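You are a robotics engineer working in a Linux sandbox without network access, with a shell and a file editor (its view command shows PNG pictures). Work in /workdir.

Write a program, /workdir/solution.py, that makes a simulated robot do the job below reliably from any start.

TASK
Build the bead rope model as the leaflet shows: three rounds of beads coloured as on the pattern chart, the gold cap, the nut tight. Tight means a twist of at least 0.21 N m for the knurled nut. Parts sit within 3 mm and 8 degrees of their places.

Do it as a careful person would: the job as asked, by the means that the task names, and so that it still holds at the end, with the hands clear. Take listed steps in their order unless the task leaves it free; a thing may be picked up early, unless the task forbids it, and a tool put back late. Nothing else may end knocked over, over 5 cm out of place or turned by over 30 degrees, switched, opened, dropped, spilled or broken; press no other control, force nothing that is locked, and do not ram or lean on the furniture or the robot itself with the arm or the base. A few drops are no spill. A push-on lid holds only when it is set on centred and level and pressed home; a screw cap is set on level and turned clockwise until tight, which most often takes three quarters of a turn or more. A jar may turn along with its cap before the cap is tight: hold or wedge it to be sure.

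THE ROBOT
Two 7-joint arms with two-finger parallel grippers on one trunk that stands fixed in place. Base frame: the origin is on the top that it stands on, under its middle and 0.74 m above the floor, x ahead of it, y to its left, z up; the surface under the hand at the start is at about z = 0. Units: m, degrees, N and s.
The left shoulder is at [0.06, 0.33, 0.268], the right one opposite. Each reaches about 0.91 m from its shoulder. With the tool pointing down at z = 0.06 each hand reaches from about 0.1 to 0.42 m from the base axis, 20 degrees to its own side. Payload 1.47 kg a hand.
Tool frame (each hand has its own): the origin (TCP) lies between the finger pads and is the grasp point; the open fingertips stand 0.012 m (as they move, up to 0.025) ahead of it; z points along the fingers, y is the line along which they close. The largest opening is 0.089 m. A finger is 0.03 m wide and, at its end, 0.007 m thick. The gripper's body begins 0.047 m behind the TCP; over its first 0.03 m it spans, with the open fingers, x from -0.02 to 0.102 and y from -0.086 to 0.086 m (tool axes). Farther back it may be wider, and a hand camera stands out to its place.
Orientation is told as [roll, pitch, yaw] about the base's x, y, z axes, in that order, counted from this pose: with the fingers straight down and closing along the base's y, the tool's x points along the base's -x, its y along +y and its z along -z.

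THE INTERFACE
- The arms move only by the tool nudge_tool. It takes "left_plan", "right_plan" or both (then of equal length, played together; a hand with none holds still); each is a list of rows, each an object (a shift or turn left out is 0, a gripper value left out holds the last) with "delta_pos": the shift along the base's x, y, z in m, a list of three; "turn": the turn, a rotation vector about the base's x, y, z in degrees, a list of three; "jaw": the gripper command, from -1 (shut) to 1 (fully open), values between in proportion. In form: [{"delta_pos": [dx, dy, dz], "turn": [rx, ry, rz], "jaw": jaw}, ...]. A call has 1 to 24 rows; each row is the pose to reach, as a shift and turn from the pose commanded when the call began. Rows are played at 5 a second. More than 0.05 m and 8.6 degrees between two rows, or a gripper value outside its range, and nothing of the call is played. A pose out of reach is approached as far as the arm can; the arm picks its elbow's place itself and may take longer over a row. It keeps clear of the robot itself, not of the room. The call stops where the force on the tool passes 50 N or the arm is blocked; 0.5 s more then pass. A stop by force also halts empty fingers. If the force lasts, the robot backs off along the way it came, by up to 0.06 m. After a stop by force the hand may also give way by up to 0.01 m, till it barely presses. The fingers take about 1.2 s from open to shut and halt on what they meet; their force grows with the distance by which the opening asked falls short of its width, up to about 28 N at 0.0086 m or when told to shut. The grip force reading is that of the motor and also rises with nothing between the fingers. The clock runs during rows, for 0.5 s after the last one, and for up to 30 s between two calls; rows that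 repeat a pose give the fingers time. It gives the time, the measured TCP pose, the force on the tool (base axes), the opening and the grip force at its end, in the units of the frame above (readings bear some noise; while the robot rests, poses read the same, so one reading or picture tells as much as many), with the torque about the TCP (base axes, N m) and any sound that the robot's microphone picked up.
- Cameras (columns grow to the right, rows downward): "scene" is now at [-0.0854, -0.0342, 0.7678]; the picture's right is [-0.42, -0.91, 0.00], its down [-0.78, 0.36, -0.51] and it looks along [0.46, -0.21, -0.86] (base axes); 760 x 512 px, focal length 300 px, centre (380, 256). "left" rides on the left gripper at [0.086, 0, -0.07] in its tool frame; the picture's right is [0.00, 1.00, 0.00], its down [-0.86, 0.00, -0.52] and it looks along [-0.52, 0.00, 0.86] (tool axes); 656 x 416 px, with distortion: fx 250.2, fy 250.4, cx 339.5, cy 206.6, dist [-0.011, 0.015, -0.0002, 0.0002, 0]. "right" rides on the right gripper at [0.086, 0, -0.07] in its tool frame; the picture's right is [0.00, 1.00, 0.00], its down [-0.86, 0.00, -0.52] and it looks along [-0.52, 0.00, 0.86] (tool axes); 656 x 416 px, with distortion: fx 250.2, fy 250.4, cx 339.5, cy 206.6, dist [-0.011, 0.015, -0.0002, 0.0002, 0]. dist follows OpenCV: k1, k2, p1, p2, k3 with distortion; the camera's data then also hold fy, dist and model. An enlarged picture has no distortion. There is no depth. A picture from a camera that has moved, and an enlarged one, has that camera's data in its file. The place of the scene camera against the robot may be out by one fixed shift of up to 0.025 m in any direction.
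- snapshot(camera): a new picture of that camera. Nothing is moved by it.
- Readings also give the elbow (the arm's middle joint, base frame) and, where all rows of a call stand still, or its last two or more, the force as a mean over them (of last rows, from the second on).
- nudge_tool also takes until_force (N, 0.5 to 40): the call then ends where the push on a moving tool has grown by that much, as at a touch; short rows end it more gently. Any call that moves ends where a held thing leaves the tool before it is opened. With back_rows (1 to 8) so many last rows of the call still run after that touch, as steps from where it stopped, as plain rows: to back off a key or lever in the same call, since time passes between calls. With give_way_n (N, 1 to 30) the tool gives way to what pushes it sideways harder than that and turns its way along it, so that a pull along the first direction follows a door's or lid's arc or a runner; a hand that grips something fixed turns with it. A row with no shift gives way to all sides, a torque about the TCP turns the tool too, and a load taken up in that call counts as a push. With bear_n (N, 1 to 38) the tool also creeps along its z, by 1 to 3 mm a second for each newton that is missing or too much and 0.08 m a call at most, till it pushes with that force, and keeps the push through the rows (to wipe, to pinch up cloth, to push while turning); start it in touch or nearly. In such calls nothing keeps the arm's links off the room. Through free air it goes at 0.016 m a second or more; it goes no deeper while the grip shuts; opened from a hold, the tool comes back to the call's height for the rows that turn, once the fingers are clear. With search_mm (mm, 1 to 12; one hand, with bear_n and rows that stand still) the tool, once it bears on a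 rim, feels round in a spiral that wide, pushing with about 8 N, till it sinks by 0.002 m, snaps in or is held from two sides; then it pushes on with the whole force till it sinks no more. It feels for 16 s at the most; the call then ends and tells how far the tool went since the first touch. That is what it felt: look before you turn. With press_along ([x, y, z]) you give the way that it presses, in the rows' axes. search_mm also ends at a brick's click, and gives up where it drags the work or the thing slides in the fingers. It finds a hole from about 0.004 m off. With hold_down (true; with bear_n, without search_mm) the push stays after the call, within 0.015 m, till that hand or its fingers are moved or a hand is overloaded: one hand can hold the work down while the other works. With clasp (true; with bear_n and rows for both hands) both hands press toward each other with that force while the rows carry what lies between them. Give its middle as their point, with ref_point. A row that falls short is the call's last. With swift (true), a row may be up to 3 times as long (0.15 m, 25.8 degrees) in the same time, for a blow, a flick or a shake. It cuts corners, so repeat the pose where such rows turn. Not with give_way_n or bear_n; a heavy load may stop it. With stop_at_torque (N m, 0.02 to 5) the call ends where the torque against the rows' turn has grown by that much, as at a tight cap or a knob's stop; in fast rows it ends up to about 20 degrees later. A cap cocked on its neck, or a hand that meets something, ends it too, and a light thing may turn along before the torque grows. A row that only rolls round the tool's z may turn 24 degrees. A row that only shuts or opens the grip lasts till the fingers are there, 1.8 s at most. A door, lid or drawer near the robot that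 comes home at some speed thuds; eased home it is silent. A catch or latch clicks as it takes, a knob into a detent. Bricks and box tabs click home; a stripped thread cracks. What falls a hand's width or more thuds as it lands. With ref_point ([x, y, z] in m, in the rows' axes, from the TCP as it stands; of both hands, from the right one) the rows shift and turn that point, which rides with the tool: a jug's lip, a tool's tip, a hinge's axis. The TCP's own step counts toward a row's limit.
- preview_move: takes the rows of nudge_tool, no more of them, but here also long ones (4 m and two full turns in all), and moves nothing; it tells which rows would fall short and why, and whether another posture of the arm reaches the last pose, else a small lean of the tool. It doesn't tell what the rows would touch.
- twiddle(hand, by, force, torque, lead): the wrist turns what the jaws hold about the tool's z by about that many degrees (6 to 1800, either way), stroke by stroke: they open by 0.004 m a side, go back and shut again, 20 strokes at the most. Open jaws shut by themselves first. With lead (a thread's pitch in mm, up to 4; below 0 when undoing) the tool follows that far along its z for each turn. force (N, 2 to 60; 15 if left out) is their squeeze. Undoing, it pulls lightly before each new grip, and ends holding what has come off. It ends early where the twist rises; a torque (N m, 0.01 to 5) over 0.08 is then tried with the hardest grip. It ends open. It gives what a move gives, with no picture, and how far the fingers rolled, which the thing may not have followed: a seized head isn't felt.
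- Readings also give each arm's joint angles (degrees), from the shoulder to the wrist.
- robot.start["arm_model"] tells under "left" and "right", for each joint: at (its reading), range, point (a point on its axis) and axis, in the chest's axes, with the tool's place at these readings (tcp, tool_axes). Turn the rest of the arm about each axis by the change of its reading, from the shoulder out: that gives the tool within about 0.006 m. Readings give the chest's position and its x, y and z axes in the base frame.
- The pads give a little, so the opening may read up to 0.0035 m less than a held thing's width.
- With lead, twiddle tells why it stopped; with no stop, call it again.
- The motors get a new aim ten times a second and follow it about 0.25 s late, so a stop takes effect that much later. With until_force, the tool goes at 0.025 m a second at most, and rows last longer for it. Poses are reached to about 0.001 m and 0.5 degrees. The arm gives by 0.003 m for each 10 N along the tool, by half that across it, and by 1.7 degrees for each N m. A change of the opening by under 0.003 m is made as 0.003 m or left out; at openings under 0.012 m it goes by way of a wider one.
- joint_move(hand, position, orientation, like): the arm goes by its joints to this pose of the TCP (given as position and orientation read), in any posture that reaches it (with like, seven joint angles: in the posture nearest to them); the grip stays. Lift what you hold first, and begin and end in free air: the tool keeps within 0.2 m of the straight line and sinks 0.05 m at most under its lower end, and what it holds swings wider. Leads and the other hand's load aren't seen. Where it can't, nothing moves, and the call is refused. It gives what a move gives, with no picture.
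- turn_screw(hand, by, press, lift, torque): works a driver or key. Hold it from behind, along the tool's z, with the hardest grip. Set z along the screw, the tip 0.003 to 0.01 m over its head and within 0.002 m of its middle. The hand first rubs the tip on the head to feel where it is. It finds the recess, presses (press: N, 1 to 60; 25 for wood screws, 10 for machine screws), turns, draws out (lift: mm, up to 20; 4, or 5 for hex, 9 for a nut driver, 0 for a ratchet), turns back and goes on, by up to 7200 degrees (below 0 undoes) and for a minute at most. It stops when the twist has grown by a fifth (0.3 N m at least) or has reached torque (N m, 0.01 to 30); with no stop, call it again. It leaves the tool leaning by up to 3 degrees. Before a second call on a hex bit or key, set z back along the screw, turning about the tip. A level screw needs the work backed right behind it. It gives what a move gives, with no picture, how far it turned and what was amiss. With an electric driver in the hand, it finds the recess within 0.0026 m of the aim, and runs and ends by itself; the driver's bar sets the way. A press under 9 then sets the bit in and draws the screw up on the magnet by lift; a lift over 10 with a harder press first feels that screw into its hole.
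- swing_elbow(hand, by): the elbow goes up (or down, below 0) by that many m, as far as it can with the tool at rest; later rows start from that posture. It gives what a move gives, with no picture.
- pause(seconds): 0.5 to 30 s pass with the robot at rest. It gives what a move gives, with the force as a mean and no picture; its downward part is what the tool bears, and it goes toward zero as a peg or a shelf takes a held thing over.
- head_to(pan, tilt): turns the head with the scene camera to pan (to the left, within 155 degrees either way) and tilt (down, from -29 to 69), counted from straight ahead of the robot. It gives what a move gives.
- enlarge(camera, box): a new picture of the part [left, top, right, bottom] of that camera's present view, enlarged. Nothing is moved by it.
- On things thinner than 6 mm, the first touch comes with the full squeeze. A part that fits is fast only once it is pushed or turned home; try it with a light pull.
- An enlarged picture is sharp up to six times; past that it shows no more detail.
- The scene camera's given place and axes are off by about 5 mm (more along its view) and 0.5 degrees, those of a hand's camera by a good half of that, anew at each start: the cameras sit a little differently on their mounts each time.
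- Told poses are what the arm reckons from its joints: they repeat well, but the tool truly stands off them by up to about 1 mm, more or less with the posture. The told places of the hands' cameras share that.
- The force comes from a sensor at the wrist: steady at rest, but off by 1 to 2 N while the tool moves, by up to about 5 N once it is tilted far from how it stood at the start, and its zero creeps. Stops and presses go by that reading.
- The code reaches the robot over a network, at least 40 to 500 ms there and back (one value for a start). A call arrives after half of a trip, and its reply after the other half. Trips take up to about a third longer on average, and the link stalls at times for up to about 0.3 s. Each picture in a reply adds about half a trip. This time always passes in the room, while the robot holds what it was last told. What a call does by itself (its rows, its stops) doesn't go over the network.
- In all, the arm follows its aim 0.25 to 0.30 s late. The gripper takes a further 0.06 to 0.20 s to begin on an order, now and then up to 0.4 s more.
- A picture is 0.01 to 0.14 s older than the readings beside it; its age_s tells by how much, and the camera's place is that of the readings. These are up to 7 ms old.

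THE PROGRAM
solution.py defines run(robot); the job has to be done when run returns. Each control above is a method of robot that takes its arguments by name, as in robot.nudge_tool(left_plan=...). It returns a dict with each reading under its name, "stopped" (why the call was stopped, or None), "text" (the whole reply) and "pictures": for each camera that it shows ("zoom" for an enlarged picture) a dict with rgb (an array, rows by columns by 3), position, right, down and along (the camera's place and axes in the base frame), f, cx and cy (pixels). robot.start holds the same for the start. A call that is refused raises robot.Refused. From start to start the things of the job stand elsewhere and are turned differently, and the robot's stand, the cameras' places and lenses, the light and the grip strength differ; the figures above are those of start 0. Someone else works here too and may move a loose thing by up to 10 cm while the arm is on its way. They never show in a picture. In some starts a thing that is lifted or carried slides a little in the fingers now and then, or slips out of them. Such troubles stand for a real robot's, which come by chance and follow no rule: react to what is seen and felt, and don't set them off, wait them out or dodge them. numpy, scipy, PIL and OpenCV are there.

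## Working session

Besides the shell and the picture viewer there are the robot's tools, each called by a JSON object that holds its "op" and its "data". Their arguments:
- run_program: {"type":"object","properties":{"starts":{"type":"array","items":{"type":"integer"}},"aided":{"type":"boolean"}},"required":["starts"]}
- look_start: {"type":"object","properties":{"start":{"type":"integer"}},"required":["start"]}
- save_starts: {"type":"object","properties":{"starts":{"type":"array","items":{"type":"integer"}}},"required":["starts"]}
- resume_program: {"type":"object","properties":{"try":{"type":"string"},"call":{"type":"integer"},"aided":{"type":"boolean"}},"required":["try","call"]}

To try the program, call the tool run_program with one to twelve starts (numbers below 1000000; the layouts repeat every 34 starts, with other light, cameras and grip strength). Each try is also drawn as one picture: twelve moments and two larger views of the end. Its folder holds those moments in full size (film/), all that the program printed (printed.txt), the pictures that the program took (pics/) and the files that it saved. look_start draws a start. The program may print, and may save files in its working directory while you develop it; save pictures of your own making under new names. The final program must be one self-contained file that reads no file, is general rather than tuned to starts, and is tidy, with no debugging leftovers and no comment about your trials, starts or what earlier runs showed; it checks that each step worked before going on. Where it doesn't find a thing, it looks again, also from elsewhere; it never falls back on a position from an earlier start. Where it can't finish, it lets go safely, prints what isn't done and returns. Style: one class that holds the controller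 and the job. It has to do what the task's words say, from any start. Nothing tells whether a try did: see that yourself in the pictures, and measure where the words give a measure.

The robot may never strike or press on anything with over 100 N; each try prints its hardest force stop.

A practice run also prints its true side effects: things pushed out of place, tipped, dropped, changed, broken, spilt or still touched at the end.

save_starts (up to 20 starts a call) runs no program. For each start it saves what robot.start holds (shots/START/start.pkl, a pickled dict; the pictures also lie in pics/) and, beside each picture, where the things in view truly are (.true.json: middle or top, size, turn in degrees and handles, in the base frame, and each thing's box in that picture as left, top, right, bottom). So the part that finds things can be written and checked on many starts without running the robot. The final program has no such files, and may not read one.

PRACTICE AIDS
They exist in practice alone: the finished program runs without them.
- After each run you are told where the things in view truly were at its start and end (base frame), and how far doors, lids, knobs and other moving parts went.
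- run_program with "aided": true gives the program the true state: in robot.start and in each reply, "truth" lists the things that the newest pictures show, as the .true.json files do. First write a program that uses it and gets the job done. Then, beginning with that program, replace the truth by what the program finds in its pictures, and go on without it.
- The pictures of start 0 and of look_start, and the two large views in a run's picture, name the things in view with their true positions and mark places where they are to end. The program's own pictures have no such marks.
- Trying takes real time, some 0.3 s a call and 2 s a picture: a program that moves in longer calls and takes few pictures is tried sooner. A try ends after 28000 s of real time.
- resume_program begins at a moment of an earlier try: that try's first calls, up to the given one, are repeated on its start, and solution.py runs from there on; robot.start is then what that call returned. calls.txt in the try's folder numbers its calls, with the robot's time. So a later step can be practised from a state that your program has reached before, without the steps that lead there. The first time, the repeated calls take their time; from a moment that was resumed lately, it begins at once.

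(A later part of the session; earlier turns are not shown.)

View /workdir/v/a.png

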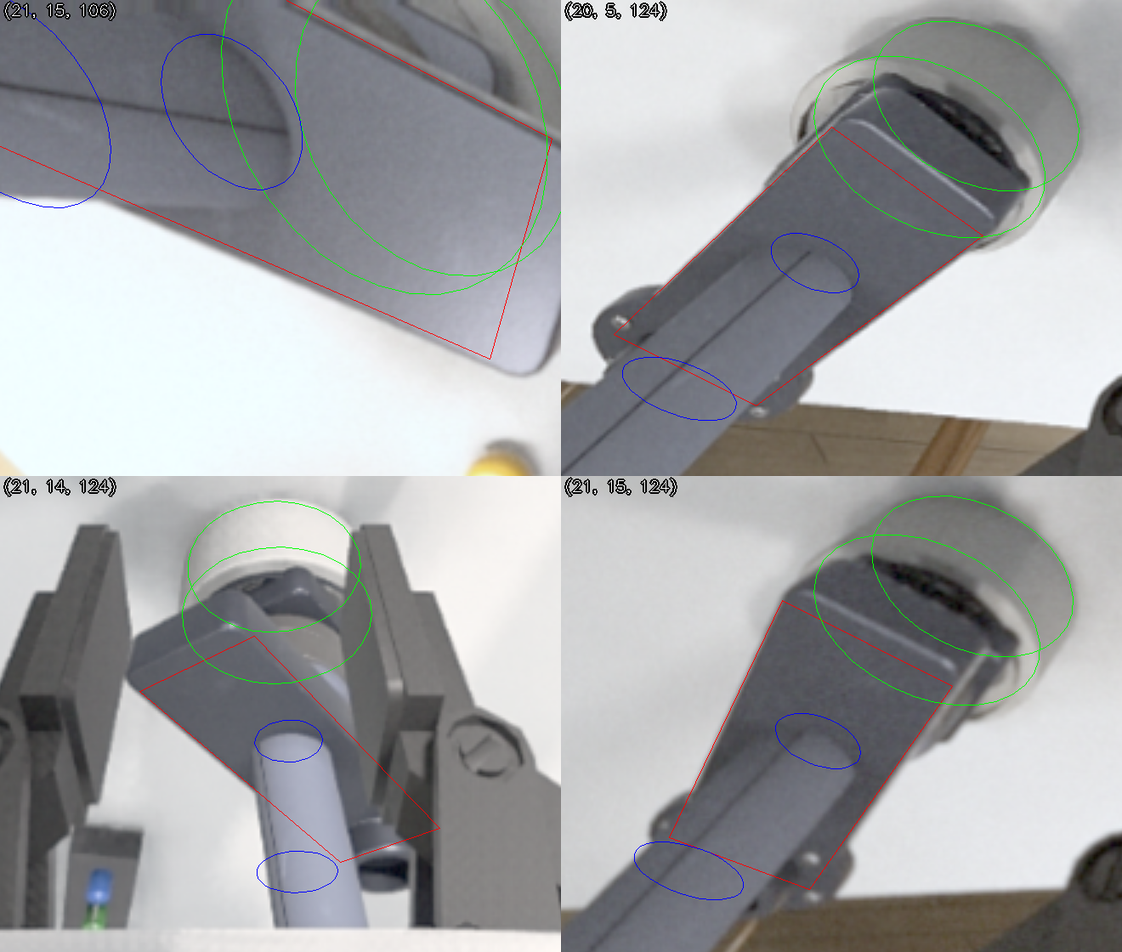

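```bash
cd /workdir; ls; wc -l parts/*; cat parts/00_head.py parts/10_motion.py
```

```text
ba.pkl
ba.py
ba2.py
e5.npy
ld.py
lib.py
m1.py
m2.py
m3.py
m4.py
m5.py
m6.py
m7.py
mk.sh
mkres.py
mont.py
nl.py
nl2.py
off.py
parts
parts_019
pics
runs
sh.py
shots
slips.py
solution.py
start0
survey.pkl
t1.py
t10.py
t11.py
t12.py
t13.pkl
t13.py
t14.py
t15.py
t16.py
t17.py
t18.py
t19.py
t1b.py
t2.py
t20.py
t21.py
t3.py
t4.py
t5.py
t6.py
t7.py
t8.py
t9.py
tr.py
v
   85 parts/00_head.py
  245 parts/10_motion.py
  296 parts/20_vision.py
  222 parts/25_fit.py
  195 parts/30_map.py
  446 parts/40_job.py
   53 parts/90_dev.py
   37 parts/91_run.py
   27 parts/92_ba.py
 1606 total
"""Builds the bead rope model: three rounds of beads as on the chart, the gold cap and the nut.

The right hand does the work and is guided by its own camera. A pose is [x, y, z, yaw, pitch] of
the TCP (m, degrees); a positive pitch raises the hand's camera side.
"""
from functools import partial
from itertools import product
from types import SimpleNamespace

import cv2
import numpy as np
from scipy.optimize import least_squares, minimize
from scipy.spatial import ConvexHull
from scipy.spatial.transform import Rotation

UP = np.array([0.0, 0.0, 1.0])
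FINGERS_DOWN = np.diag([-1.0, 1.0, -1.0])

# The arms. A twist is the hand's yaw counted from its bearing as seen from the shoulder.
TWISTS = np.arange(20.0, 331.0, 10.0)
SHOULDER_HEIGHT, WRIST_BACK, WRIST_RANGE, UPRIGHT_ARM = 0.268, 0.247, (0.215, 0.70), 0.46
LEFT_PARKED = np.array([0.27, 0.17, 0.55, 20.0, 0.0])
LOOKOUTS = [(0.42, -0.27, 0.36), (0.28, -0.12, 0.36), (0.45, -0.48, 0.36)]
TRAVEL_HEIGHTS = (0.19, 0.24, 0.30, 0.36)
HOVER = np.array([0, 0, 0.06, 0, 0])
SPARE_OPENING = 0.015

# The stand: a wooden disc with six pins round a rod. Shapes are solids of revolution, as (radius, height) pairs.
STAND_SHAPE = [(0.0677, 0.012), (0.0677, 0.02), (0.057, 0.028)]
STAND_RADIUS, STAND_FLOOR = 0.068, 0.026
PIN_RING, PIN_RADIUS, PIN_TOP = 0.033, 0.0025, 0.102
ROD_RADIUS, ROD_TOP = 0.003, 0.135
CAP_SEAT, NUT_SEAT, VIEW_HEIGHT = 0.092, 0.127, 0.2

# The nut: the hand's height and twist on it, the push (N) that keeps the stand from turning along, and torques (N m)
# that exceed the 0.21 asked for by the sensor's noise and by a good margin.
NUT_GRIP, NUT_TWIST, NUT_PRESS = 0.149, 310, 8
TIGHT_TORQUE, AMPLE_TORQUE = 0.225, 0.26

# The parts. A part's middle lies on its axis, at the height `middle` over its foot; it is gripped there, where it is
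# `width` wide, with the fingertips `depth` lower. Its rings are the circles that show as edges on its top.
BEAD = SimpleNamespace(radius=0.0144, height=0.022, middle=0.011, width=0.0288, depth=0.0065,
                       shape=[(0.0144 - 0.0042 * abs(t) ** 2.7, 0.011 * (t + 1)) for t in np.linspace(-1, 1, 11)],
                       rings=[(0.0102, 0.0222), (0.0049, 0.0222)])
CAP = SimpleNamespace(radius=0.0405, height=0.035, middle=0.029, width=0.022, depth=0.006,
                      shape=[(0.0403, 0.001), (0.0405, 0.007), (0.038, 0.0158)],
                      rings=[(0.0379, 0.0158), (0.01, 0.0351), (0.0038, 0.0351)])
NUT = SimpleNamespace(radius=0.0153, height=0.026, middle=0.011, width=0.0306, depth=0.007,
                      shape=[(0.01, 0), (0.01465, 0.005), (0.015, 0.0161), (0.012, 0.0236), (0.006, 0.0258)], rings=[])
COLOURS = ("pink", "yellow", "teal")
PARTS = dict(dict.fromkeys(COLOURS, BEAD), cap=CAP, nut=NUT)
HUES = {"pink": (-45, 0), "yellow": (31, 68), "teal": (160, 205), "wood": (8, 30)}
BLOB_HEIGHT = 0.012

# The two leaning boards. Marks are (across, up, half width, half height, brightness) of their drawings.
BOARD_LEAN, BOARD_HEIGHT, BOARD_DEPTH = np.radians(60), 0.30, 0.2
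CHART_DOTS = np.array([[(0.0275 + 0.0303 * np.cos(k * np.pi / 3), 0.0536 + 0.0923 * row + 0.0303 * np.sin(k * np.pi / 3))
                        for k in range(6)] for row in range(3)])
BOARDS = {
    "chart": (0.17, [(u, v, 0.014, 0.014, 0.25) for u, v in CHART_DOTS.reshape(-1, 2)]
              + [(-0.055, v, 0.008, 0.015, 0.4) for v in CHART_DOTS[:, 0, 1] + 0.012]),
    "leaflet": (0.42, [(-0.153, 0.183, 0.043, 0.031, 0.15), (-0.051, 0.19, 0.043, 0.037, 0.4),
                       (0.052, 0.195, 0.04, 0.042, 0.4), (0.153, 0.197, 0.038, 0.044, 0.4),
                       (-0.152, 0.062, 0.036, 0.045, 0.4), (-0.051, 0.074, 0.018, 0.018, 0.15),
                       (-0.051, 0.015, 0.045, 0.03, 0.5), (0.052, 0.066, 0.044, 0.046, 0.15),
                       (0.154, 0.071, 0.046, 0.046, 0.15)]),
}


class BeadRope:
    """The controller and the job."""

    def __init__(self, robot):
        self.robot, self.state = robot, dict(robot.start)
        self.arm = robot.start["arm_model"]["right"]
        self.shoulders = {hand: np.array(robot.start["arm_model"][hand]["point"][0][:2]) for hand in ("left", "right")}
        self.lenses = {hand: self.lens_of(robot.start["pictures"][hand], hand) for hand in ("left", "right")}
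        self.mount = {hand: np.zeros(6) for hand in ("left", "right")}
        self.white, self.calibrated, self.stand_sure = {}, False, False
        self.boards, self.stand, self.things, self.visited = {}, None, [], []
        self.lookouts = list(LOOKOUTS)
        self.plan, self.filled = None, [0] * 6
        self.capped, self.nut_on, self.snug, self.torques = False, False, False, []
        self.held, self.failed_grips = None, []

    # ------------------------------------------------------------------ moving

    def order(self, control, **arguments):
        reply = getattr(self.robot, control)(**arguments)
        self.state.update(reply)
        return reply

    def tool(self, hand="right"):
        """The measured place and axes of a hand's TCP."""
        turn = Rotation.from_euler("xyz", self.state[hand + "_orientation"], degrees=True)
        return np.array(self.state[hand + "_position"], float), turn.as_matrix() @ FINGERS_DOWN

    def pose(self, hand="right"):
        _, pitch, yaw = self.state[hand + "_orientation"]
        return np.array([*self.state[hand + "_position"], yaw, pitch])

    def width(self, hand="right"):
        return self.state[hand + "_gripper_width"]

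    @staticmethod
    def unit(degrees):
        angle = np.radians(degrees)
        return np.stack([np.cos(angle), np.sin(angle), np.zeros_like(angle)], -1)

    @staticmethod
    def axes_of(poses):
        return Rotation.from_euler("yz", np.asarray(poses)[..., [4, 3]], degrees=True).as_matrix() @ FINGERS_DOWN

    @staticmethod
    def raised(pose, height):
        return np.array([pose[0], pose[1], height, pose[3], pose[4]])

    @staticmethod
    def fingertip(width):
        """How far the fingertips stand ahead of the TCP at this opening."""
        return np.sqrt(0.055 ** 2 - (width / 2 - 0.009) ** 2) - 0.0299

    def bearing(self, place, hand="right"):
        dx, dy = np.moveaxis(np.asarray(place)[..., :2] - self.shoulders[hand], -1, 0)
        return np.degrees(np.arctan2(dy, dx))

    def polar_radius(self, place, hand="right"):
        return np.linalg.norm(place[..., :2] - self.shoulders[hand], axis=-1)

    def polar(self, pose, hand="right"):
        """A pose as bearing, radius, height, twist and pitch about the shoulder.

        A twist near the wrist's stop is counted on the side on which the wrist now is.
        """
        bearing = self.bearing(pose, hand)
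        least = 15 if self.state[hand + "_joint angles"][6] * (1 if hand == "right" else -1) < 0 else -25
        twist = (pose[3] - bearing - least) % 360 + least
        return np.array([bearing, self.polar_radius(pose, hand), pose[2], twist, pose[4]])

    def from_polar(self, polar, hand="right"):
        bearing, radius, height, twist, pitch = polar
        return np.array([*(self.shoulders[hand] + radius * self.unit(bearing)[:2]), height, bearing + twist, pitch])

    def workable(self, poses):
        """Those of the poses that have the wrist within its range."""
        wrists = poses[:, :3] - WRIST_BACK * self.axes_of(poses)[:, :, 2]
        radius, twist = self.polar_radius(wrists), (poses[:, 3] - self.bearing(poses)) % 360
        return poses[(radius > WRIST_RANGE[0]) & (np.hypot(radius, wrists[:, 2] - SHOULDER_HEIGHT) < WRIST_RANGE[1])
                     & (twist > TWISTS[0] - 5) & (twist < TWISTS[-1] + 5)]

    def drawn_in(self, pose):
        """The pose, moved along its bearing to where the hand can swing and turn freely."""
        polar = self.polar(pose)
        polar[1] = np.clip(polar[1], 0.27, np.sqrt(WRIST_RANGE[1] ** 2 - (pose[2] + WRIST_BACK - SHOULDER_HEIGHT) ** 2) - 0.02)
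        return self.from_polar(polar)

    def path(self, ways, hand="right", step=0.04, turn=8.0):
        """Poses from the present one through the given ones, on arcs about the shoulder and within the wrist's range."""
        poses, start = [], self.polar(self.pose(hand), hand)
        for way in ways:
            end = self.polar(way, hand)
            bearing, radius, height, twist, pitch = end - start
            length = np.linalg.norm([np.radians(bearing) * max(start[1], end[1]), radius, height])
            count = int(np.ceil(max(length / step, np.hypot(bearing + twist, pitch) / turn, 1)))
            poses += [self.from_polar(polar, hand) for polar in np.linspace(start, end, count + 1)[1:]]
            start = end
        return np.array(poses)

    def rows(self, poses, hand="right", opening=None):
        place, axes = self.tool(hand)
        turns = Rotation.from_matrix(self.axes_of(poses) @ axes.T).as_rotvec(degrees=True)
        jaw = {} if opening is None else {"jaw": self.jaw(opening)}
        return [{"delta_pos": (pose[:3] - place).tolist(), "turn": turn.tolist(), **jaw} for pose, turn in zip(poses, turns)]

    @staticmethod
    def jaw(opening):
        return float(np.clip(opening / 0.0445 - 1, -1, 1))

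    def go(self, *ways, hand="right", opening=None, step=0.04, **options):
        """Moves through the poses; gives the reason why it was stopped, or None."""
        poses = self.path(ways, hand, step)
        for part in np.array_split(poses, int(np.ceil(len(poses) / 22))):
            stopped = self.order("nudge_tool", **{hand + "_plan": self.rows(part, hand, opening)}, **options)["stopped"]
            if stopped:
                return stopped
        return None

    def arm_points(self, angles):
        """The TCP and a point on each of the tool's axes, at these joint angles of the right arm."""
        points = self.arm["tcp"] + 0.2 * np.vstack([np.zeros(3), self.arm["tool_axes"]])
        for point, axis, change in list(zip(self.arm["point"], self.arm["axis"], angles - np.array(self.arm["at"])))[::-1]:
            points = point + Rotation.from_rotvec(np.multiply(axis, change), degrees=True).apply(points - point)
        return points

    def right_posture(self):
        """With the tool at rest, turns the upper arm back till the elbow is over the line from shoulder to hand."""
        angles = np.array(self.state["right_joint angles"], float)
        place, orientation, wanted = self.state["right_position"], self.state["right_orientation"], self.arm_points(angles)
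        if abs(angles[2]) < 18:
            return
        for third in np.linspace(angles[2], 0, int(abs(angles[2]) / 22) + 2)[1:]:
            others = least_squares(lambda rest: (self.arm_points(np.insert(rest, 2, third)) - wanted).ravel(), np.delete(angles, 2))
            angles = np.insert(others.x, 2, third)
            low, high = np.transpose(self.arm["range"])
            if others.cost > 1e-6 or (angles < low).any() or (angles > high).any():
                return
            try:
                self.order("joint_move", hand="right", position=place, orientation=orientation, like=angles.tolist())
            except self.robot.Refused:
                return

    def settle(self, pose):
        """Goes to a pose close by, exactly."""
        for _ in range(4):
            stopped = self.go(pose, pose, step=0.01)
            if stopped or np.linalg.norm(self.pose()[:2] - pose[:2]) < 0.00035:
                return stopped
        return None

    def set_opening(self, opening, hand="right"):
        self.order("nudge_tool", **{hand + "_plan": [{"jaw": self.jaw(opening)}] * 2})

    def in_reach(self, ways, hand="right"):
        poses = self.path(ways, hand, step=0.15, turn=35)
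        return "every row is in reach" in self.robot.preview_move(**{hand + "_plan": self.rows(poses, hand)})["text"]

    # ------------------------------------------------------------------ keeping clear

    @classmethod
    def solid(cls, shape, count=60):
        """Points on the circles of a solid of revolution."""
        circle = cls.unit(np.arange(count) * 360 / count)
        return np.concatenate([radius * circle + height * UP for radius, height in shape])

    @staticmethod
    def balls(points, radius):
        points = np.reshape(points, (-1, 3))
        return np.column_stack([points, np.full(len(points), radius)])

    def pin_foot(self, pin):
        """Where a pin stands on the desk's plane; no pin means the centre rod."""
        middle = self.stand * [1, 1, 0]
        return middle if pin is None else middle + PIN_RING * self.unit(self.stand[2] + 60.0 * pin)

    def bead_seat(self, pin, level):
        return self.pin_foot(pin) + UP * (STAND_FLOOR + (level + 0.5) * BEAD.height)

    def stand_balls(self):
        """Balls (x, y, z, radius) that cover the stand and what is on it."""
        middle = self.pin_foot(None)
        balls = [self.balls(middle + self.solid([(0.056, 0.016)], 24), 0.014)]
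        for pin, top, radius in [(pin, PIN_TOP, PIN_RADIUS) for pin in range(6)] + [(None, ROD_TOP, ROD_RADIUS)]:
            balls.append(self.balls(self.pin_foot(pin) + np.arange(top - radius, STAND_FLOOR, -0.004)[:, None] * UP, radius))
        balls.append(self.balls([self.bead_seat(pin, level) for pin in range(6) for level in range(self.filled[pin])],
                                BEAD.radius))
        if self.capped:
            balls.append(self.balls(middle + self.solid([(CAP.radius - 0.008, 0.102)], 18), 0.009))
        if self.nut_on:
            balls.append(self.balls(middle + (NUT_SEAT + NUT.radius) * UP, NUT.radius))
        return np.vstack(balls)

    def room_balls(self):
        """Balls that cover the boards, the robot's columns and a fence round the part of the desk known to be free."""
        balls = [self.balls(np.append(foot, 0) + np.arange(0, 0.3, 0.03)[:, None] * UP, radius)
                 for foot, radius in ((self.shoulders["right"], 0.062), (np.zeros(2), 0.05))]
        known = [self.shoulders["right"], np.zeros(2)] + [thing.place[:2] for thing in self.things] + self.visited
        if self.stand is not None:
            known += list(self.stand_points()[:, :2])
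        for name, pose in self.boards.items():
            half = BOARDS[name][0] / 2
            spots = np.stack(np.meshgrid(np.linspace(-half, half, int(half / 0.01)), np.linspace(0, BOARD_HEIGHT, 16)), -1)
            face = self.board_points(pose, spots.reshape(-1, 2)).reshape(16, -1, 3)
            behind = face[::2, [0, -1], None] + np.linspace(0, 1, 8)[:, None] * self.unit(pose[2] + 90) * (
                BOARD_DEPTH * (1 - np.linspace(0, 0.75, 8)))[:, None, None, None]
            balls += [self.balls(face, 0.008), self.balls(behind, 0.008)]
            known += list(self.board_corners(name)[:, :2])
        corners = (np.array(known)[:, None] + 0.125 * self.unit(np.arange(0, 360, 15.0))[:, :2]).reshape(-1, 2)
        corners = corners[ConvexHull(corners).vertices]
        fence = np.concatenate([np.linspace(a, b, int(np.linalg.norm(b - a) / 0.03) + 1, endpoint=False)
                                for a, b in zip(corners, np.roll(corners, -1, 0))])
        balls += [self.balls(np.column_stack([fence, np.full(len(fence), z)]), 0.04) for z in np.arange(0.02, 0.45, 0.06)]
        return np.vstack(balls)

    def obstacles(self, but=None):
        balls = [self.room_balls()] + ([] if self.stand is None else [self.stand_balls()])
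        for thing in self.things:
            foot = thing.place * [1, 1, 0]
            if thing.kind == "cap":
                balls.append(self.balls(foot + self.solid([(CAP.radius - 0.007, 0.007)], 18), 0.008))
            if thing is not but:
                balls.append(self.balls(foot + UP * PARTS[thing.kind].middle, PARTS[thing.kind].width / 2 + 0.001))
        return np.vstack(balls)

    def clearance(self, poses, opening, balls, load=False):
        """For each pose, the least distance between the hand and the balls."""
        face, tip = opening / 2, self.fingertip(opening)
        boxes = [(-0.016, 0.016, face, face + 0.008 + 0.41 * back, tip - back - 0.005, tip - back)
                 for back in np.arange(0, 0.04, 0.005)]
        boxes += [(-0.019, 0.019, 0.01, face + 0.022, tip - 0.05, tip - 0.04), (-0.02, 0.02, 0.01, face + 0.042, -0.09, tip - 0.05),
                  (-0.02, 0.02, -0.05, 0.05, -0.077, -0.047), (-0.04, 0.04, -0.055, 0.055, -0.17, -0.077),
                  (-0.046, 0.046, -0.046, 0.046, -0.3, -0.17), (0.0, 0.11, -0.02, 0.02, -0.13, -0.055)]
        if load:
            radius = PARTS[self.held.kind].radius
            x, _, z = self.held.middle
            boxes.append((x - radius, x + radius, -radius, radius, z, z + PARTS[self.held.kind].middle))
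        low, high = np.array(boxes)[:, ::2], np.array(boxes)[:, 1::2]
        gaps = []
        for pose in poses:
            axes = self.axes_of(pose)
            local = (balls[:, :3] - pose[:3]) @ axes
            near = (np.hypot(local[:, 0], local[:, 1]) < 0.14 + balls[:, 3]) & (local[:, 2] < 0.08 + balls[:, 3])
            local = local[near, None]
            local[..., 1] = np.abs(local[..., 1])
            outside = np.linalg.norm(np.maximum(np.maximum(low - local, local - high), 0), axis=2)
            gaps.append((outside - balls[near, 3:]).min(initial=0.025))
        return np.array(gaps)

    def route(self, goal, opening):
        """Two raised poses that lead to the goal over everything on the desk, as low as is safe; None if there are none."""
        def gates(pose, height):
            polar = self.polar(self.drawn_in(self.raised(pose, max(height, pose[2]))))
            return [self.from_polar(polar - [aside, 0, 0, 0, 0]) for aside in ((0, 15, 30) if polar[0] > 55 else (0, 5))]

        start, balls, load = self.pose(), self.obstacles(), self.held is not None
        needed = min(0.012, self.clearance(np.array([start, goal]), opening, balls, load).min() - 0.003)
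        for height in TRAVEL_HEIGHTS:
            for ways in product(gates(start, height), gates(goal, height)):
                if self.clearance(self.path([*ways, goal], step=0.02), opening, balls, load).min() > needed:
                    return ways
        return None
```

```bash
cd /workdir; cat parts/40_job.py
```

```text
    # ------------------------------------------------------------------ taking a part

    @staticmethod
    def must(condition, trouble):
        if not condition:
            raise RuntimeError(trouble)

    def has_lost(self):
        return self.held is not None and self.width() < PARTS[self.held.kind].width - 0.009

    def move(self, *ways, **options):
        """A move that has to end where it was sent, with whatever the hand holds."""
        stopped = self.go(*ways, **options)
        self.must(not self.has_lost(), "a part slipped out of the fingers")
        self.must(not stopped, f"the hand was stopped on its way: {stopped}")
        miss = self.pose() - ways[-1]
        self.must(np.linalg.norm(miss[:3]) < 0.008 and np.abs((miss[3:] + 180) % 360 - 180).max() < 5, "the arm fell short")

    def follow(self, ways, **options):
        """Goes along a route, with the elbow set right at each of its raised poses."""
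        self.must(ways is not None, "no free way was found")
        for way in ways:
            self.move(way, **options)
            self.right_posture()

    def travel(self, goal):
        self.follow(self.route(goal, self.width()))
        self.move(goal)

    def grip_poses(self, thing, offset, pitch):
        """The poses at this pitch that have a part between the fingertips, offset along the tool's x."""
        part, yaws = PARTS[thing.kind], self.bearing(thing.place) + TWISTS
        height, depth = part.middle, part.depth
        if thing.axis[2] < 0.5:
            yaws = np.degrees(np.arctan2(thing.axis[1], thing.axis[0])) + np.array([0, 180] if thing.kind in COLOURS else [180])
            height, pitch = part.radius, pitch / 2 - 15
        if pitch:
            offset, depth = -0.005 * np.sign(pitch), min(depth, 0.005)
        poses = np.zeros((len(yaws), 5))
        poses[:, 3], poses[:, 4] = yaws, pitch
        axes = self.axes_of(poses)
        poses[:, :3] = np.append(thing.place[:2], height) - axes @ [offset, 0, self.fingertip(part.width) - depth]
        return self.workable(poses)

    def plan_grip(self, things, offset, twist):
        """The one of these things that is easiest to take, with the grip's pose and the way there; None if there is none."""
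        for pitches in ((0,), (-10, 10), (-20, 20), (-30, 30), (40,)):
            options = []
            for thing in things:
                poses = np.vstack([self.grip_poses(thing, offset, pitch) for pitch in pitches])
                gaps = self.clearance(poses, PARTS[thing.kind].width + SPARE_OPENING, self.obstacles(but=thing))
                options += [(abs(self.polar(pose)[3] - twist) / 100 + 5 * np.linalg.norm(pose[:2] - self.stand[:2])
                             - 1000 * min(gap, 0.012), thing, pose) for pose, gap in zip(poses, gaps) if gap > 0.003]
            tried = list(self.failed_grips)
            for _, thing, pose in sorted(options, key=lambda option: option[0]):
                if any((np.abs(pose - other) < [0.02, 0.02, 0.02, 25, 1]).all() for other in tried):
                    continue
                tried.append(pose)
                ways = self.route(pose + HOVER, PARTS[thing.kind].width + SPARE_OPENING)
                if ways is not None:
                    return thing, pose, ways
        return None

    def take(self, kind, offset, twist):
        """Tries once to pick up a part of this kind; a part that isn't as expected is only noted."""
        part = PARTS[kind]
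        opening = part.width + SPARE_OPENING
        plan = self.plan_grip(self.of_kind(kind), offset, twist)
        if plan is None:
            self.failed_grips = []
            raise RuntimeError(f"no {kind} part was found within reach")
        thing, pose, ways = plan
        planned, axis = thing.place, thing.axis

        def unchanged():
            self.notice()
            return (self.stand_sure and any(other is thing for other in self.things)
                    and np.linalg.norm(thing.place - planned) < 0.004 + 0.3 * part.radius
                    and self.clearance([pose], opening, self.obstacles(but=thing))[0] > 0)

        self.follow(ways, opening=opening)
        if not unchanged():
            return
        self.failed_grips.append(pose)
        if not self.in_reach([pose + HOVER, pose]):
            return
        self.move(pose + HOVER)
        if not unchanged():
            self.failed_grips.pop()
            return
        fit = self.fit_resting(self.look_closely(thing.place + self.solid([(part.radius + 0.025, 0)], 12)), thing)
        if fit is None:
            self.forget(thing)
            return
        thing.place, thing.axis = np.append(fit.middle[:2], BLOB_HEIGHT), fit.axis
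        if (fit.axis @ axis if kind == "nut" else abs(fit.axis @ axis)) < 0.98:
            return
        pose = pose + np.append(thing.place - planned, [0, 0])
        self.move(pose + HOVER / 2)
        self.go(pose, step=0.004, until_force=6)
        if self.pose()[2] < pose[2] + 0.003:
            self.set_opening(part.width - 0.012)
        if abs(self.width() - part.width) > 0.004:
            self.set_opening(opening)
            self.move(pose + HOVER)
            return
        place, axes = self.tool()
        axis = fit.axis @ axes
        self.held = SimpleNamespace(kind=kind, middle=(fit.middle - place) @ axes * [1, 0, 1],
                                    axis=axis * (np.sign(axis[0]) if abs(fit.axis[2]) < 0.5 else 1))
        self.forget(thing)
        self.failed_grips = []
        self.move(pose + HOVER)

    # ------------------------------------------------------------------ a part in the hand

    def held_points(self, tool, margin):
        """Points round the held part, in the base frame."""
        part, (place, axes) = PARTS[self.held.kind], tool
        turn = Rotation.align_vectors([self.held.axis], [UP])[0]
        points = self.solid(part.shape + part.rings, 16) - part.middle * UP
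        points *= 1 + margin / np.linalg.norm(points, axis=1, keepdims=True)
        return place + (self.held.middle + turn.apply(points)) @ axes.T

    @staticmethod
    def upright_pitch(held):
        return np.degrees(np.arctan2(held.axis[0], -held.axis[2]))

    def held_pose(self, held, foot, yaw, pitch=None):
        """The pose at this yaw that has the held part upright with its foot at this place."""
        pose = np.array([0, 0, 0, yaw, self.upright_pitch(held) if pitch is None else pitch])
        pose[:3] = foot + PARTS[held.kind].middle * UP - self.axes_of(pose) @ held.middle
        return pose

    def held_foot(self):
        place, axes = self.tool()
        return place + axes @ (self.held.middle - PARTS[self.held.kind].middle * self.held.axis)

    def let_go(self, spare):
        self.set_opening(self.width() + spare)
        self.held = None

    def plan_rest(self):
        """A pose that stands the held part on a free spot of the desk."""
        part, balls, pitch = PARTS[self.held.kind], self.obstacles(), self.upright_pitch(self.held)
        spots = self.pin_foot(None) + self.solid([(radius, 0) for radius in np.arange(0.13, 0.3, 0.02)], 40)
        sides = ConvexHull(self.visited + [self.stand[:2]]).equations
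        spots = spots[(spots[:, :2] @ sides[:, :2].T + sides[:, 2]).max(1) < 0.02]
        room = (np.linalg.norm(spots[:, None] + BLOB_HEIGHT * UP - balls[:, :3], axis=2) - balls[:, 3]).min(1) - part.radius
        spots = spots[np.argsort(np.abs(self.polar_radius(spots) - 0.45) / 10 - np.minimum(room, 0.05))[:12]]
        for less in (0, 10, 20, 28):
            tilt = np.sign(pitch) * max(abs(pitch) - less, 0)
            if not -32 < tilt < 65:
                continue
            poses = self.workable(np.array([self.held_pose(self.held, spot, self.bearing(spot) + twist, tilt)
                                            for spot in spots for twist in TWISTS[1::3]]))
            gaps = self.clearance(poses, part.width + SPARE_OPENING, balls, load=True)
            costs = np.abs([self.polar(pose)[3] - 180 for pose in poses]) / 1e5 - gaps
            for k in np.argsort(costs)[:8]:
                if gaps[k] > 0.005 and self.route(poses[k] + HOVER, self.width()) is not None:
                    return poses[k]
        raise RuntimeError("no free spot was found to put a part down")

    def put_down(self):
        """Stands the held part on the desk, to be gripped anew."""
        pose = self.plan_rest()
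        self.travel(pose + HOVER)
        self.move(pose + HOVER / 2)
        self.go(pose - 0.1 * HOVER, step=0.003, until_force=3)
        place, axes = self.tool()
        place = np.append((place + axes @ self.held.middle)[:2], BLOB_HEIGHT)
        self.things.append(SimpleNamespace(kind=self.held.kind, place=place, axis=UP))
        self.let_go(SPARE_OPENING)
        self.move(self.pose() + HOVER)

    # ------------------------------------------------------------------ putting a part on the stand

    def deepest(self, held, pin, yaw):
        """How low the foot of a held bead can go along its pin at this yaw, with the fingers clear of the other pins."""
        heights = np.arange(PIN_TOP + 0.005, PIN_TOP - 0.0201, -0.001)
        poses = self.held_pose(held, self.pin_foot(pin), yaw) + heights[:, None] * [0, 0, 1, 0, 0]
        gaps = self.clearance(poses, BEAD.width + 0.004, np.vstack([self.stand_balls(), self.room_balls()]))
        return heights[max(np.cumprod(gaps > 0.001).sum() - 1, 0)]

    def plan_seat(self, held, pin):
        """The yaw at which a bead can be lowered farthest along its pin."""
        inward = self.stand[2] + 60.0 * pin + 180
        yaws = inward + np.concatenate([np.arange(-30, 31, 5.0), np.arange(150, 211, 5.0)])
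        yaws = self.workable(np.array([self.held_pose(held, self.pin_foot(pin), yaw) for yaw in yaws]))[:, 3]
        self.must(len(yaws), "a pin is out of reach")
        return min(yaws, key=lambda yaw: max(self.deepest(held, pin, yaw), PIN_TOP - 0.015)
                   + 1e-5 * abs(yaw - inward) + 1e-4 * abs((yaw - inward + 90) % 180 - 90))

    def line_up(self, pin, yaw):
        """Brings the held part just over a pin, by eye; tells whether that worked."""
        top = ROD_TOP if pin is None else PIN_TOP
        self.travel(self.held_pose(self.held, self.pin_foot(pin) + (ROD_TOP + 0.025) * UP, yaw))
        for _ in range(5):
            view = self.look_closely(np.vstack([self.stand_points(), self.held_points(self.tool(), 0.008)]))
            self.must(not self.has_lost(), "a part slipped out of the fingers")
            held = self.fit_held(view)
            self.held = held or self.held
            if not self.track_stand(view):
                return False
            if held is None or abs(self.upright_pitch(held)) > 13 or abs(held.axis[1]) > 0.1:
                self.put_down()
                return False
            pose = self.held_pose(held, self.pin_foot(pin) + (top + 0.005) * UP, yaw)
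            close = (np.abs(pose - self.pose())[:3] < [0.003, 0.003, 0.006]).all()
            if pose[2] < self.pose()[2] - 0.01:
                self.move(self.raised(pose, self.pose()[2]))
                self.move(pose, step=0.005, until_force=6)
            self.settle(pose)
            if close:
                return True
        return False

    def lower(self, pin, yaw, height, force):
        """Lowers the held part along a pin till its foot is at this height or it is stopped; gives the height reached."""
        self.go(self.held_pose(self.held, self.pin_foot(pin) + height * UP, yaw), step=0.003, until_force=force)
        return self.held_foot()[2]

    def seen_at(self, kind, middle, view):
        """Tells whether a part of this kind shows in the view, upright with its middle at this place."""
        fit = self.fit_part(view, kind, middle, UP, np.eye(3)[[0, 1, 2, 0, 1]], [0.001, 0.001, 0.001, 2, 2], (6, 3, 2))
        return bool(fit.share > 0.4 and self.colour_share(view, kind, middle) > 0.55
                    and np.linalg.norm(fit.middle - middle) < 0.004 and fit.axis[2] > np.cos(np.radians(7)))

    def confirm(self, test):
        """Looks at the stand from above, from one side after another, till a view passes the test."""
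        twist = self.polar(self.pose())[3]
        for turn in (0, 60, 120):
            if turn or np.linalg.norm(self.pose()[:3] - np.append(self.stand[:2], VIEW_HEIGHT)) > 0.06:
                view = self.above_stand(twist + turn * np.sign(175 - twist))
            else:
                view = self.look_closely(self.stand_points())
            if self.track_stand(view) and test(view):
                return True
        return False

    def check_bead(self, pin):
        """Counts the next bead of a pin as put on if it shows there."""
        level = self.filled[pin]
        self.filled[pin] += self.confirm(lambda view: self.seen_at(self.plan[level][pin], self.bead_seat(pin, level), view))

    def check_cap(self):
        self.capped = True
        self.capped = self.confirm(lambda view: self.seen_at("cap", self.pin_foot(None) + (CAP_SEAT + CAP.middle) * UP, view))

    def check_nut(self):
        """Looks for the nut on the rod: on the cap if it was run down, else anywhere along the thread."""
        heights = NUT_SEAT + NUT.middle + np.array([0] if self.snug else [0.005, 0.001])
        self.nut_on = self.confirm(lambda view: any(self.seen_at("nut", self.pin_foot(None) + z * UP, view) for z in heights))
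        self.snug = self.snug and self.nut_on

    def thread_bead(self, pin):
        """Tries once to put the held bead on its pin."""
        yaw = self.plan_seat(self.held, pin)
        if not self.line_up(pin, yaw):
            return
        goal = min(self.deepest(self.held, pin, yaw), PIN_TOP - 0.006)
        entered = self.lower(pin, yaw, goal, 4) < PIN_TOP - 0.004
        if entered or self.has_lost():
            self.let_go(0.005)
        self.move(self.raised(self.pose(), 0.18), step=0.02)
        if self.held is None:
            self.check_bead(pin)
        else:
            self.stand_sure = False

    def put_cap(self):
        """Tries once to put the held cap on the centre rod."""
        yaw = self.bearing(self.stand) + 90
        if not self.line_up(None, yaw):
            return
        if self.lower(None, yaw, CAP_SEAT - 0.004, 4) < CAP_SEAT + 0.004 or self.has_lost():
            self.let_go(0.01)
        self.move(self.raised(self.pose(), VIEW_HEIGHT), step=0.02)
        if self.held is None:
            self.check_cap()

    # ------------------------------------------------------------------ the nut

    def turn_nut(self, degrees, rest):
        """Turns the gripped nut clockwise about the rod, pressing on it so that the stand keeps still; gives the torque felt.

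        The hand yields to sideways forces; rest is the reading from before the nut bore on anything.
        """
        rod = (self.pin_foot(None) - self.tool()[0]) * [1, 1, 0]
        shift = 0.00012 * np.subtract(self.state["right_wrist_force"], rest["right_wrist_force"]) * [1, 1, 0]
        rows = [{"turn": [0, 0, -angle], "delta_pos": shift.tolist()} for angle in range(5, degrees + 1, 5)]
        reply = self.order("nudge_tool", right_plan=rows, ref_point=rod.tolist(), bear_n=NUT_PRESS)
        self.must(not reply["stopped"], f"the hand was stopped while turning the nut: {reply['stopped']}")
        return reply["right_ft_torque"][2] - rest["right_ft_torque"][2]

    def leave_nut(self):
        self.set_opening(NUT.width + 0.012)
        self.move(self.raised(self.pose(), VIEW_HEIGHT), step=0.02)
        self.right_posture()
        self.check_nut()

    def put_nut(self):
        """Tries once to set the held nut on the rod and to start it on the thread."""
        yaw = self.bearing(self.stand) + 270
        if not self.line_up(None, yaw):
            return
        rest = dict(self.state)
        if self.lower(None, yaw, NUT_SEAT - 0.003, 4) < ROD_TOP - 0.0015 and not self.has_lost():
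            self.held, self.nut_on = None, True
            self.turn_nut(90, rest)
            self.leave_nut()
        else:
            self.move(self.raised(self.pose(), VIEW_HEIGHT), step=0.02)

    def grip_nut(self):
        """Grips the nut on the rod from above; gives the reading from just before."""
        self.travel(np.array([*self.stand[:2], VIEW_HEIGHT, self.bearing(self.stand) + NUT_TWIST, 0]))
        self.must(self.track_stand(self.look_closely(self.stand_points())), "the stand isn't where it was")
        pose = np.array([*self.stand[:2], NUT_GRIP, self.bearing(self.stand) + NUT_TWIST, 0])
        self.move(pose + HOVER / 2, opening=NUT.width + 0.01)
        self.move(pose, step=0.005, until_force=6)
        self.must(not self.settle(pose), "the hand was stopped at the nut")
        rest = self.order("pause", seconds=0.5)
        self.set_opening(NUT.width - 0.012)
        self.must(abs(self.width() - NUT.width) < 0.004, "the nut isn't between the fingers")
        return rest

    def run_down_nut(self):
        """Spins the nut down the thread for some turns, or till it is snug."""
        self.grip_nut()
        self.snug = bool(self.order("twiddle", hand="right", by=1800, force=15, torque=0.07, lead=1)["stopped"])
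        self.leave_nut()

    def tighten_nut(self):
        """Turns the snug nut on in short steps, till it has borne an ample torque or the pads slide off."""
        rest, felt = self.grip_nut(), []
        while len(felt) < 12 and self.pose()[2] > NUT_GRIP - 0.005 and not self.nut_bore(AMPLE_TORQUE, 3):
            felt.append(self.turn_nut(25, rest))
            self.torques.append(felt[-1])
        self.leave_nut()

    def nut_bore(self, torque, times):
        return sum(felt >= torque for felt in self.torques) >= times

    def is_tight(self):
        """Tells whether the nut has borne an ample torque or, in many steps, at least a sufficient one."""
        return self.snug and (self.nut_bore(AMPLE_TORQUE, 3) or len(self.torques) >= 15 and self.nut_bore(TIGHT_TORQUE, 3))

    # ------------------------------------------------------------------ the job

    def fetch(self, kind, pin):
        """Tries once to pick up a part, with the grip that suits its place on the stand."""
        offset, twist = 0.0, 180.0
        if pin is not None:
            depth = self.fingertip(BEAD.width) - BEAD.depth
            yaw = self.plan_seat(SimpleNamespace(kind=kind, middle=np.array([-0.002, 0, depth]), axis=-UP), pin)
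            offset = 0.005 * np.sign(self.unit(yaw) @ (self.pin_foot(pin) - self.pin_foot(None)))
            twist = (yaw - self.bearing(self.stand)) % 360
        self.take(kind, offset, twist)
        if self.held is not None and abs(self.upright_pitch(self.held)) > 13:
            self.put_down()

    def add(self, kind, pin, put_on, check):
        """Tries once to fetch a part and to put it on. One that is missing on the desk is also sought on the stand."""
        if self.held is None:
            if not self.all_known():
                self.look_round()
            needed = self.still_needed(kind)
            if len(self.of_kind(kind)) < needed:
                check()
            if self.still_needed(kind) == needed and self.stand_sure:
                self.fetch(kind, pin)
        if self.held is not None:
            put_on()

    def fasten_nut(self):
        """Takes the nut one stage farther."""
        if not self.nut_on:
            self.torques = []
            self.add("nut", None, self.put_nut, self.check_nut)
        elif not self.snug:
            self.run_down_nut()
        else:
            self.tighten_nut()

    def recover(self):
        """Gets the hand clear after a mishap and looks at what lies under it."""
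        if self.has_lost() or self.nut_on:
            self.let_go(0.03)
        self.go(self.raised(self.pose(), max(self.pose()[2], VIEW_HEIGHT)), step=0.02)
        if self.plan is not None:
            self.notice()
            if abs(self.state["right_joint angles"][2]) > 60:
                self.travel(self.from_polar([0, UPRIGHT_ARM, TRAVEL_HEIGHTS[-1], self.polar(self.pose())[3], 0]))

    def persist(self, step, done, tries=16):
        """Repeats a step, recovering from each mishap, till it is seen to be done; tells whether it is."""
        troubled = False
        for _ in range(tries):
            try:
                if troubled:
                    troubled = False
                    self.recover()
                if self.plan is not None and not self.stand_sure:
                    self.measure_stand()
                if not done():
                    step()
                if done():
                    return True
            except (RuntimeError, self.robot.Refused) as trouble:
                print(f"Trying again: {trouble}")
                troubled = True
        return False

    def build(self):
        """Takes the leaflet's steps in their order, up to the first that can't be done."""
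        if not self.persist(self.survey, lambda: self.plan is not None, tries=3):
            return
        for level, pin in product(range(3), (0, 2, 4, 1, 3, 5)):
            step = partial(self.add, self.plan[level][pin], pin, partial(self.thread_bead, pin), partial(self.check_bead, pin))
            if not self.persist(step, lambda: self.filled[pin] > level):
                return
        if self.persist(partial(self.add, "cap", None, self.put_cap, self.check_cap), lambda: self.capped):
            self.persist(self.fasten_nut, self.is_tight, tries=24)

    def finish(self):
        """Puts down what the hand may still hold, lifts it clear and tells what isn't done."""
        def lift_clear():
            self.recover()
            if self.held is not None:
                self.put_down()
            self.go(self.raised(self.pose(), max(self.pose()[2], TRAVEL_HEIGHTS[2])))

        self.stand_sure = True
        self.persist(lift_clear, lambda: self.held is None and self.pose()[2] > TRAVEL_HEIGHTS[1], tries=4)
        steps = {f"round {level + 1} of the beads": min(self.filled) > level for level in range(3)}
        steps.update({"the gold cap": self.capped, "the nut on the rod": self.nut_on, "the nut tight": self.is_tight()})
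        missing = [name for name, done in steps.items() if not done]
        print("Not done: " + ", ".join(missing) if missing else "The bead rope model is built and its nut is tight.")


def run(robot):
    job = BeadRope(robot)
    job.build()
    job.finish()
```

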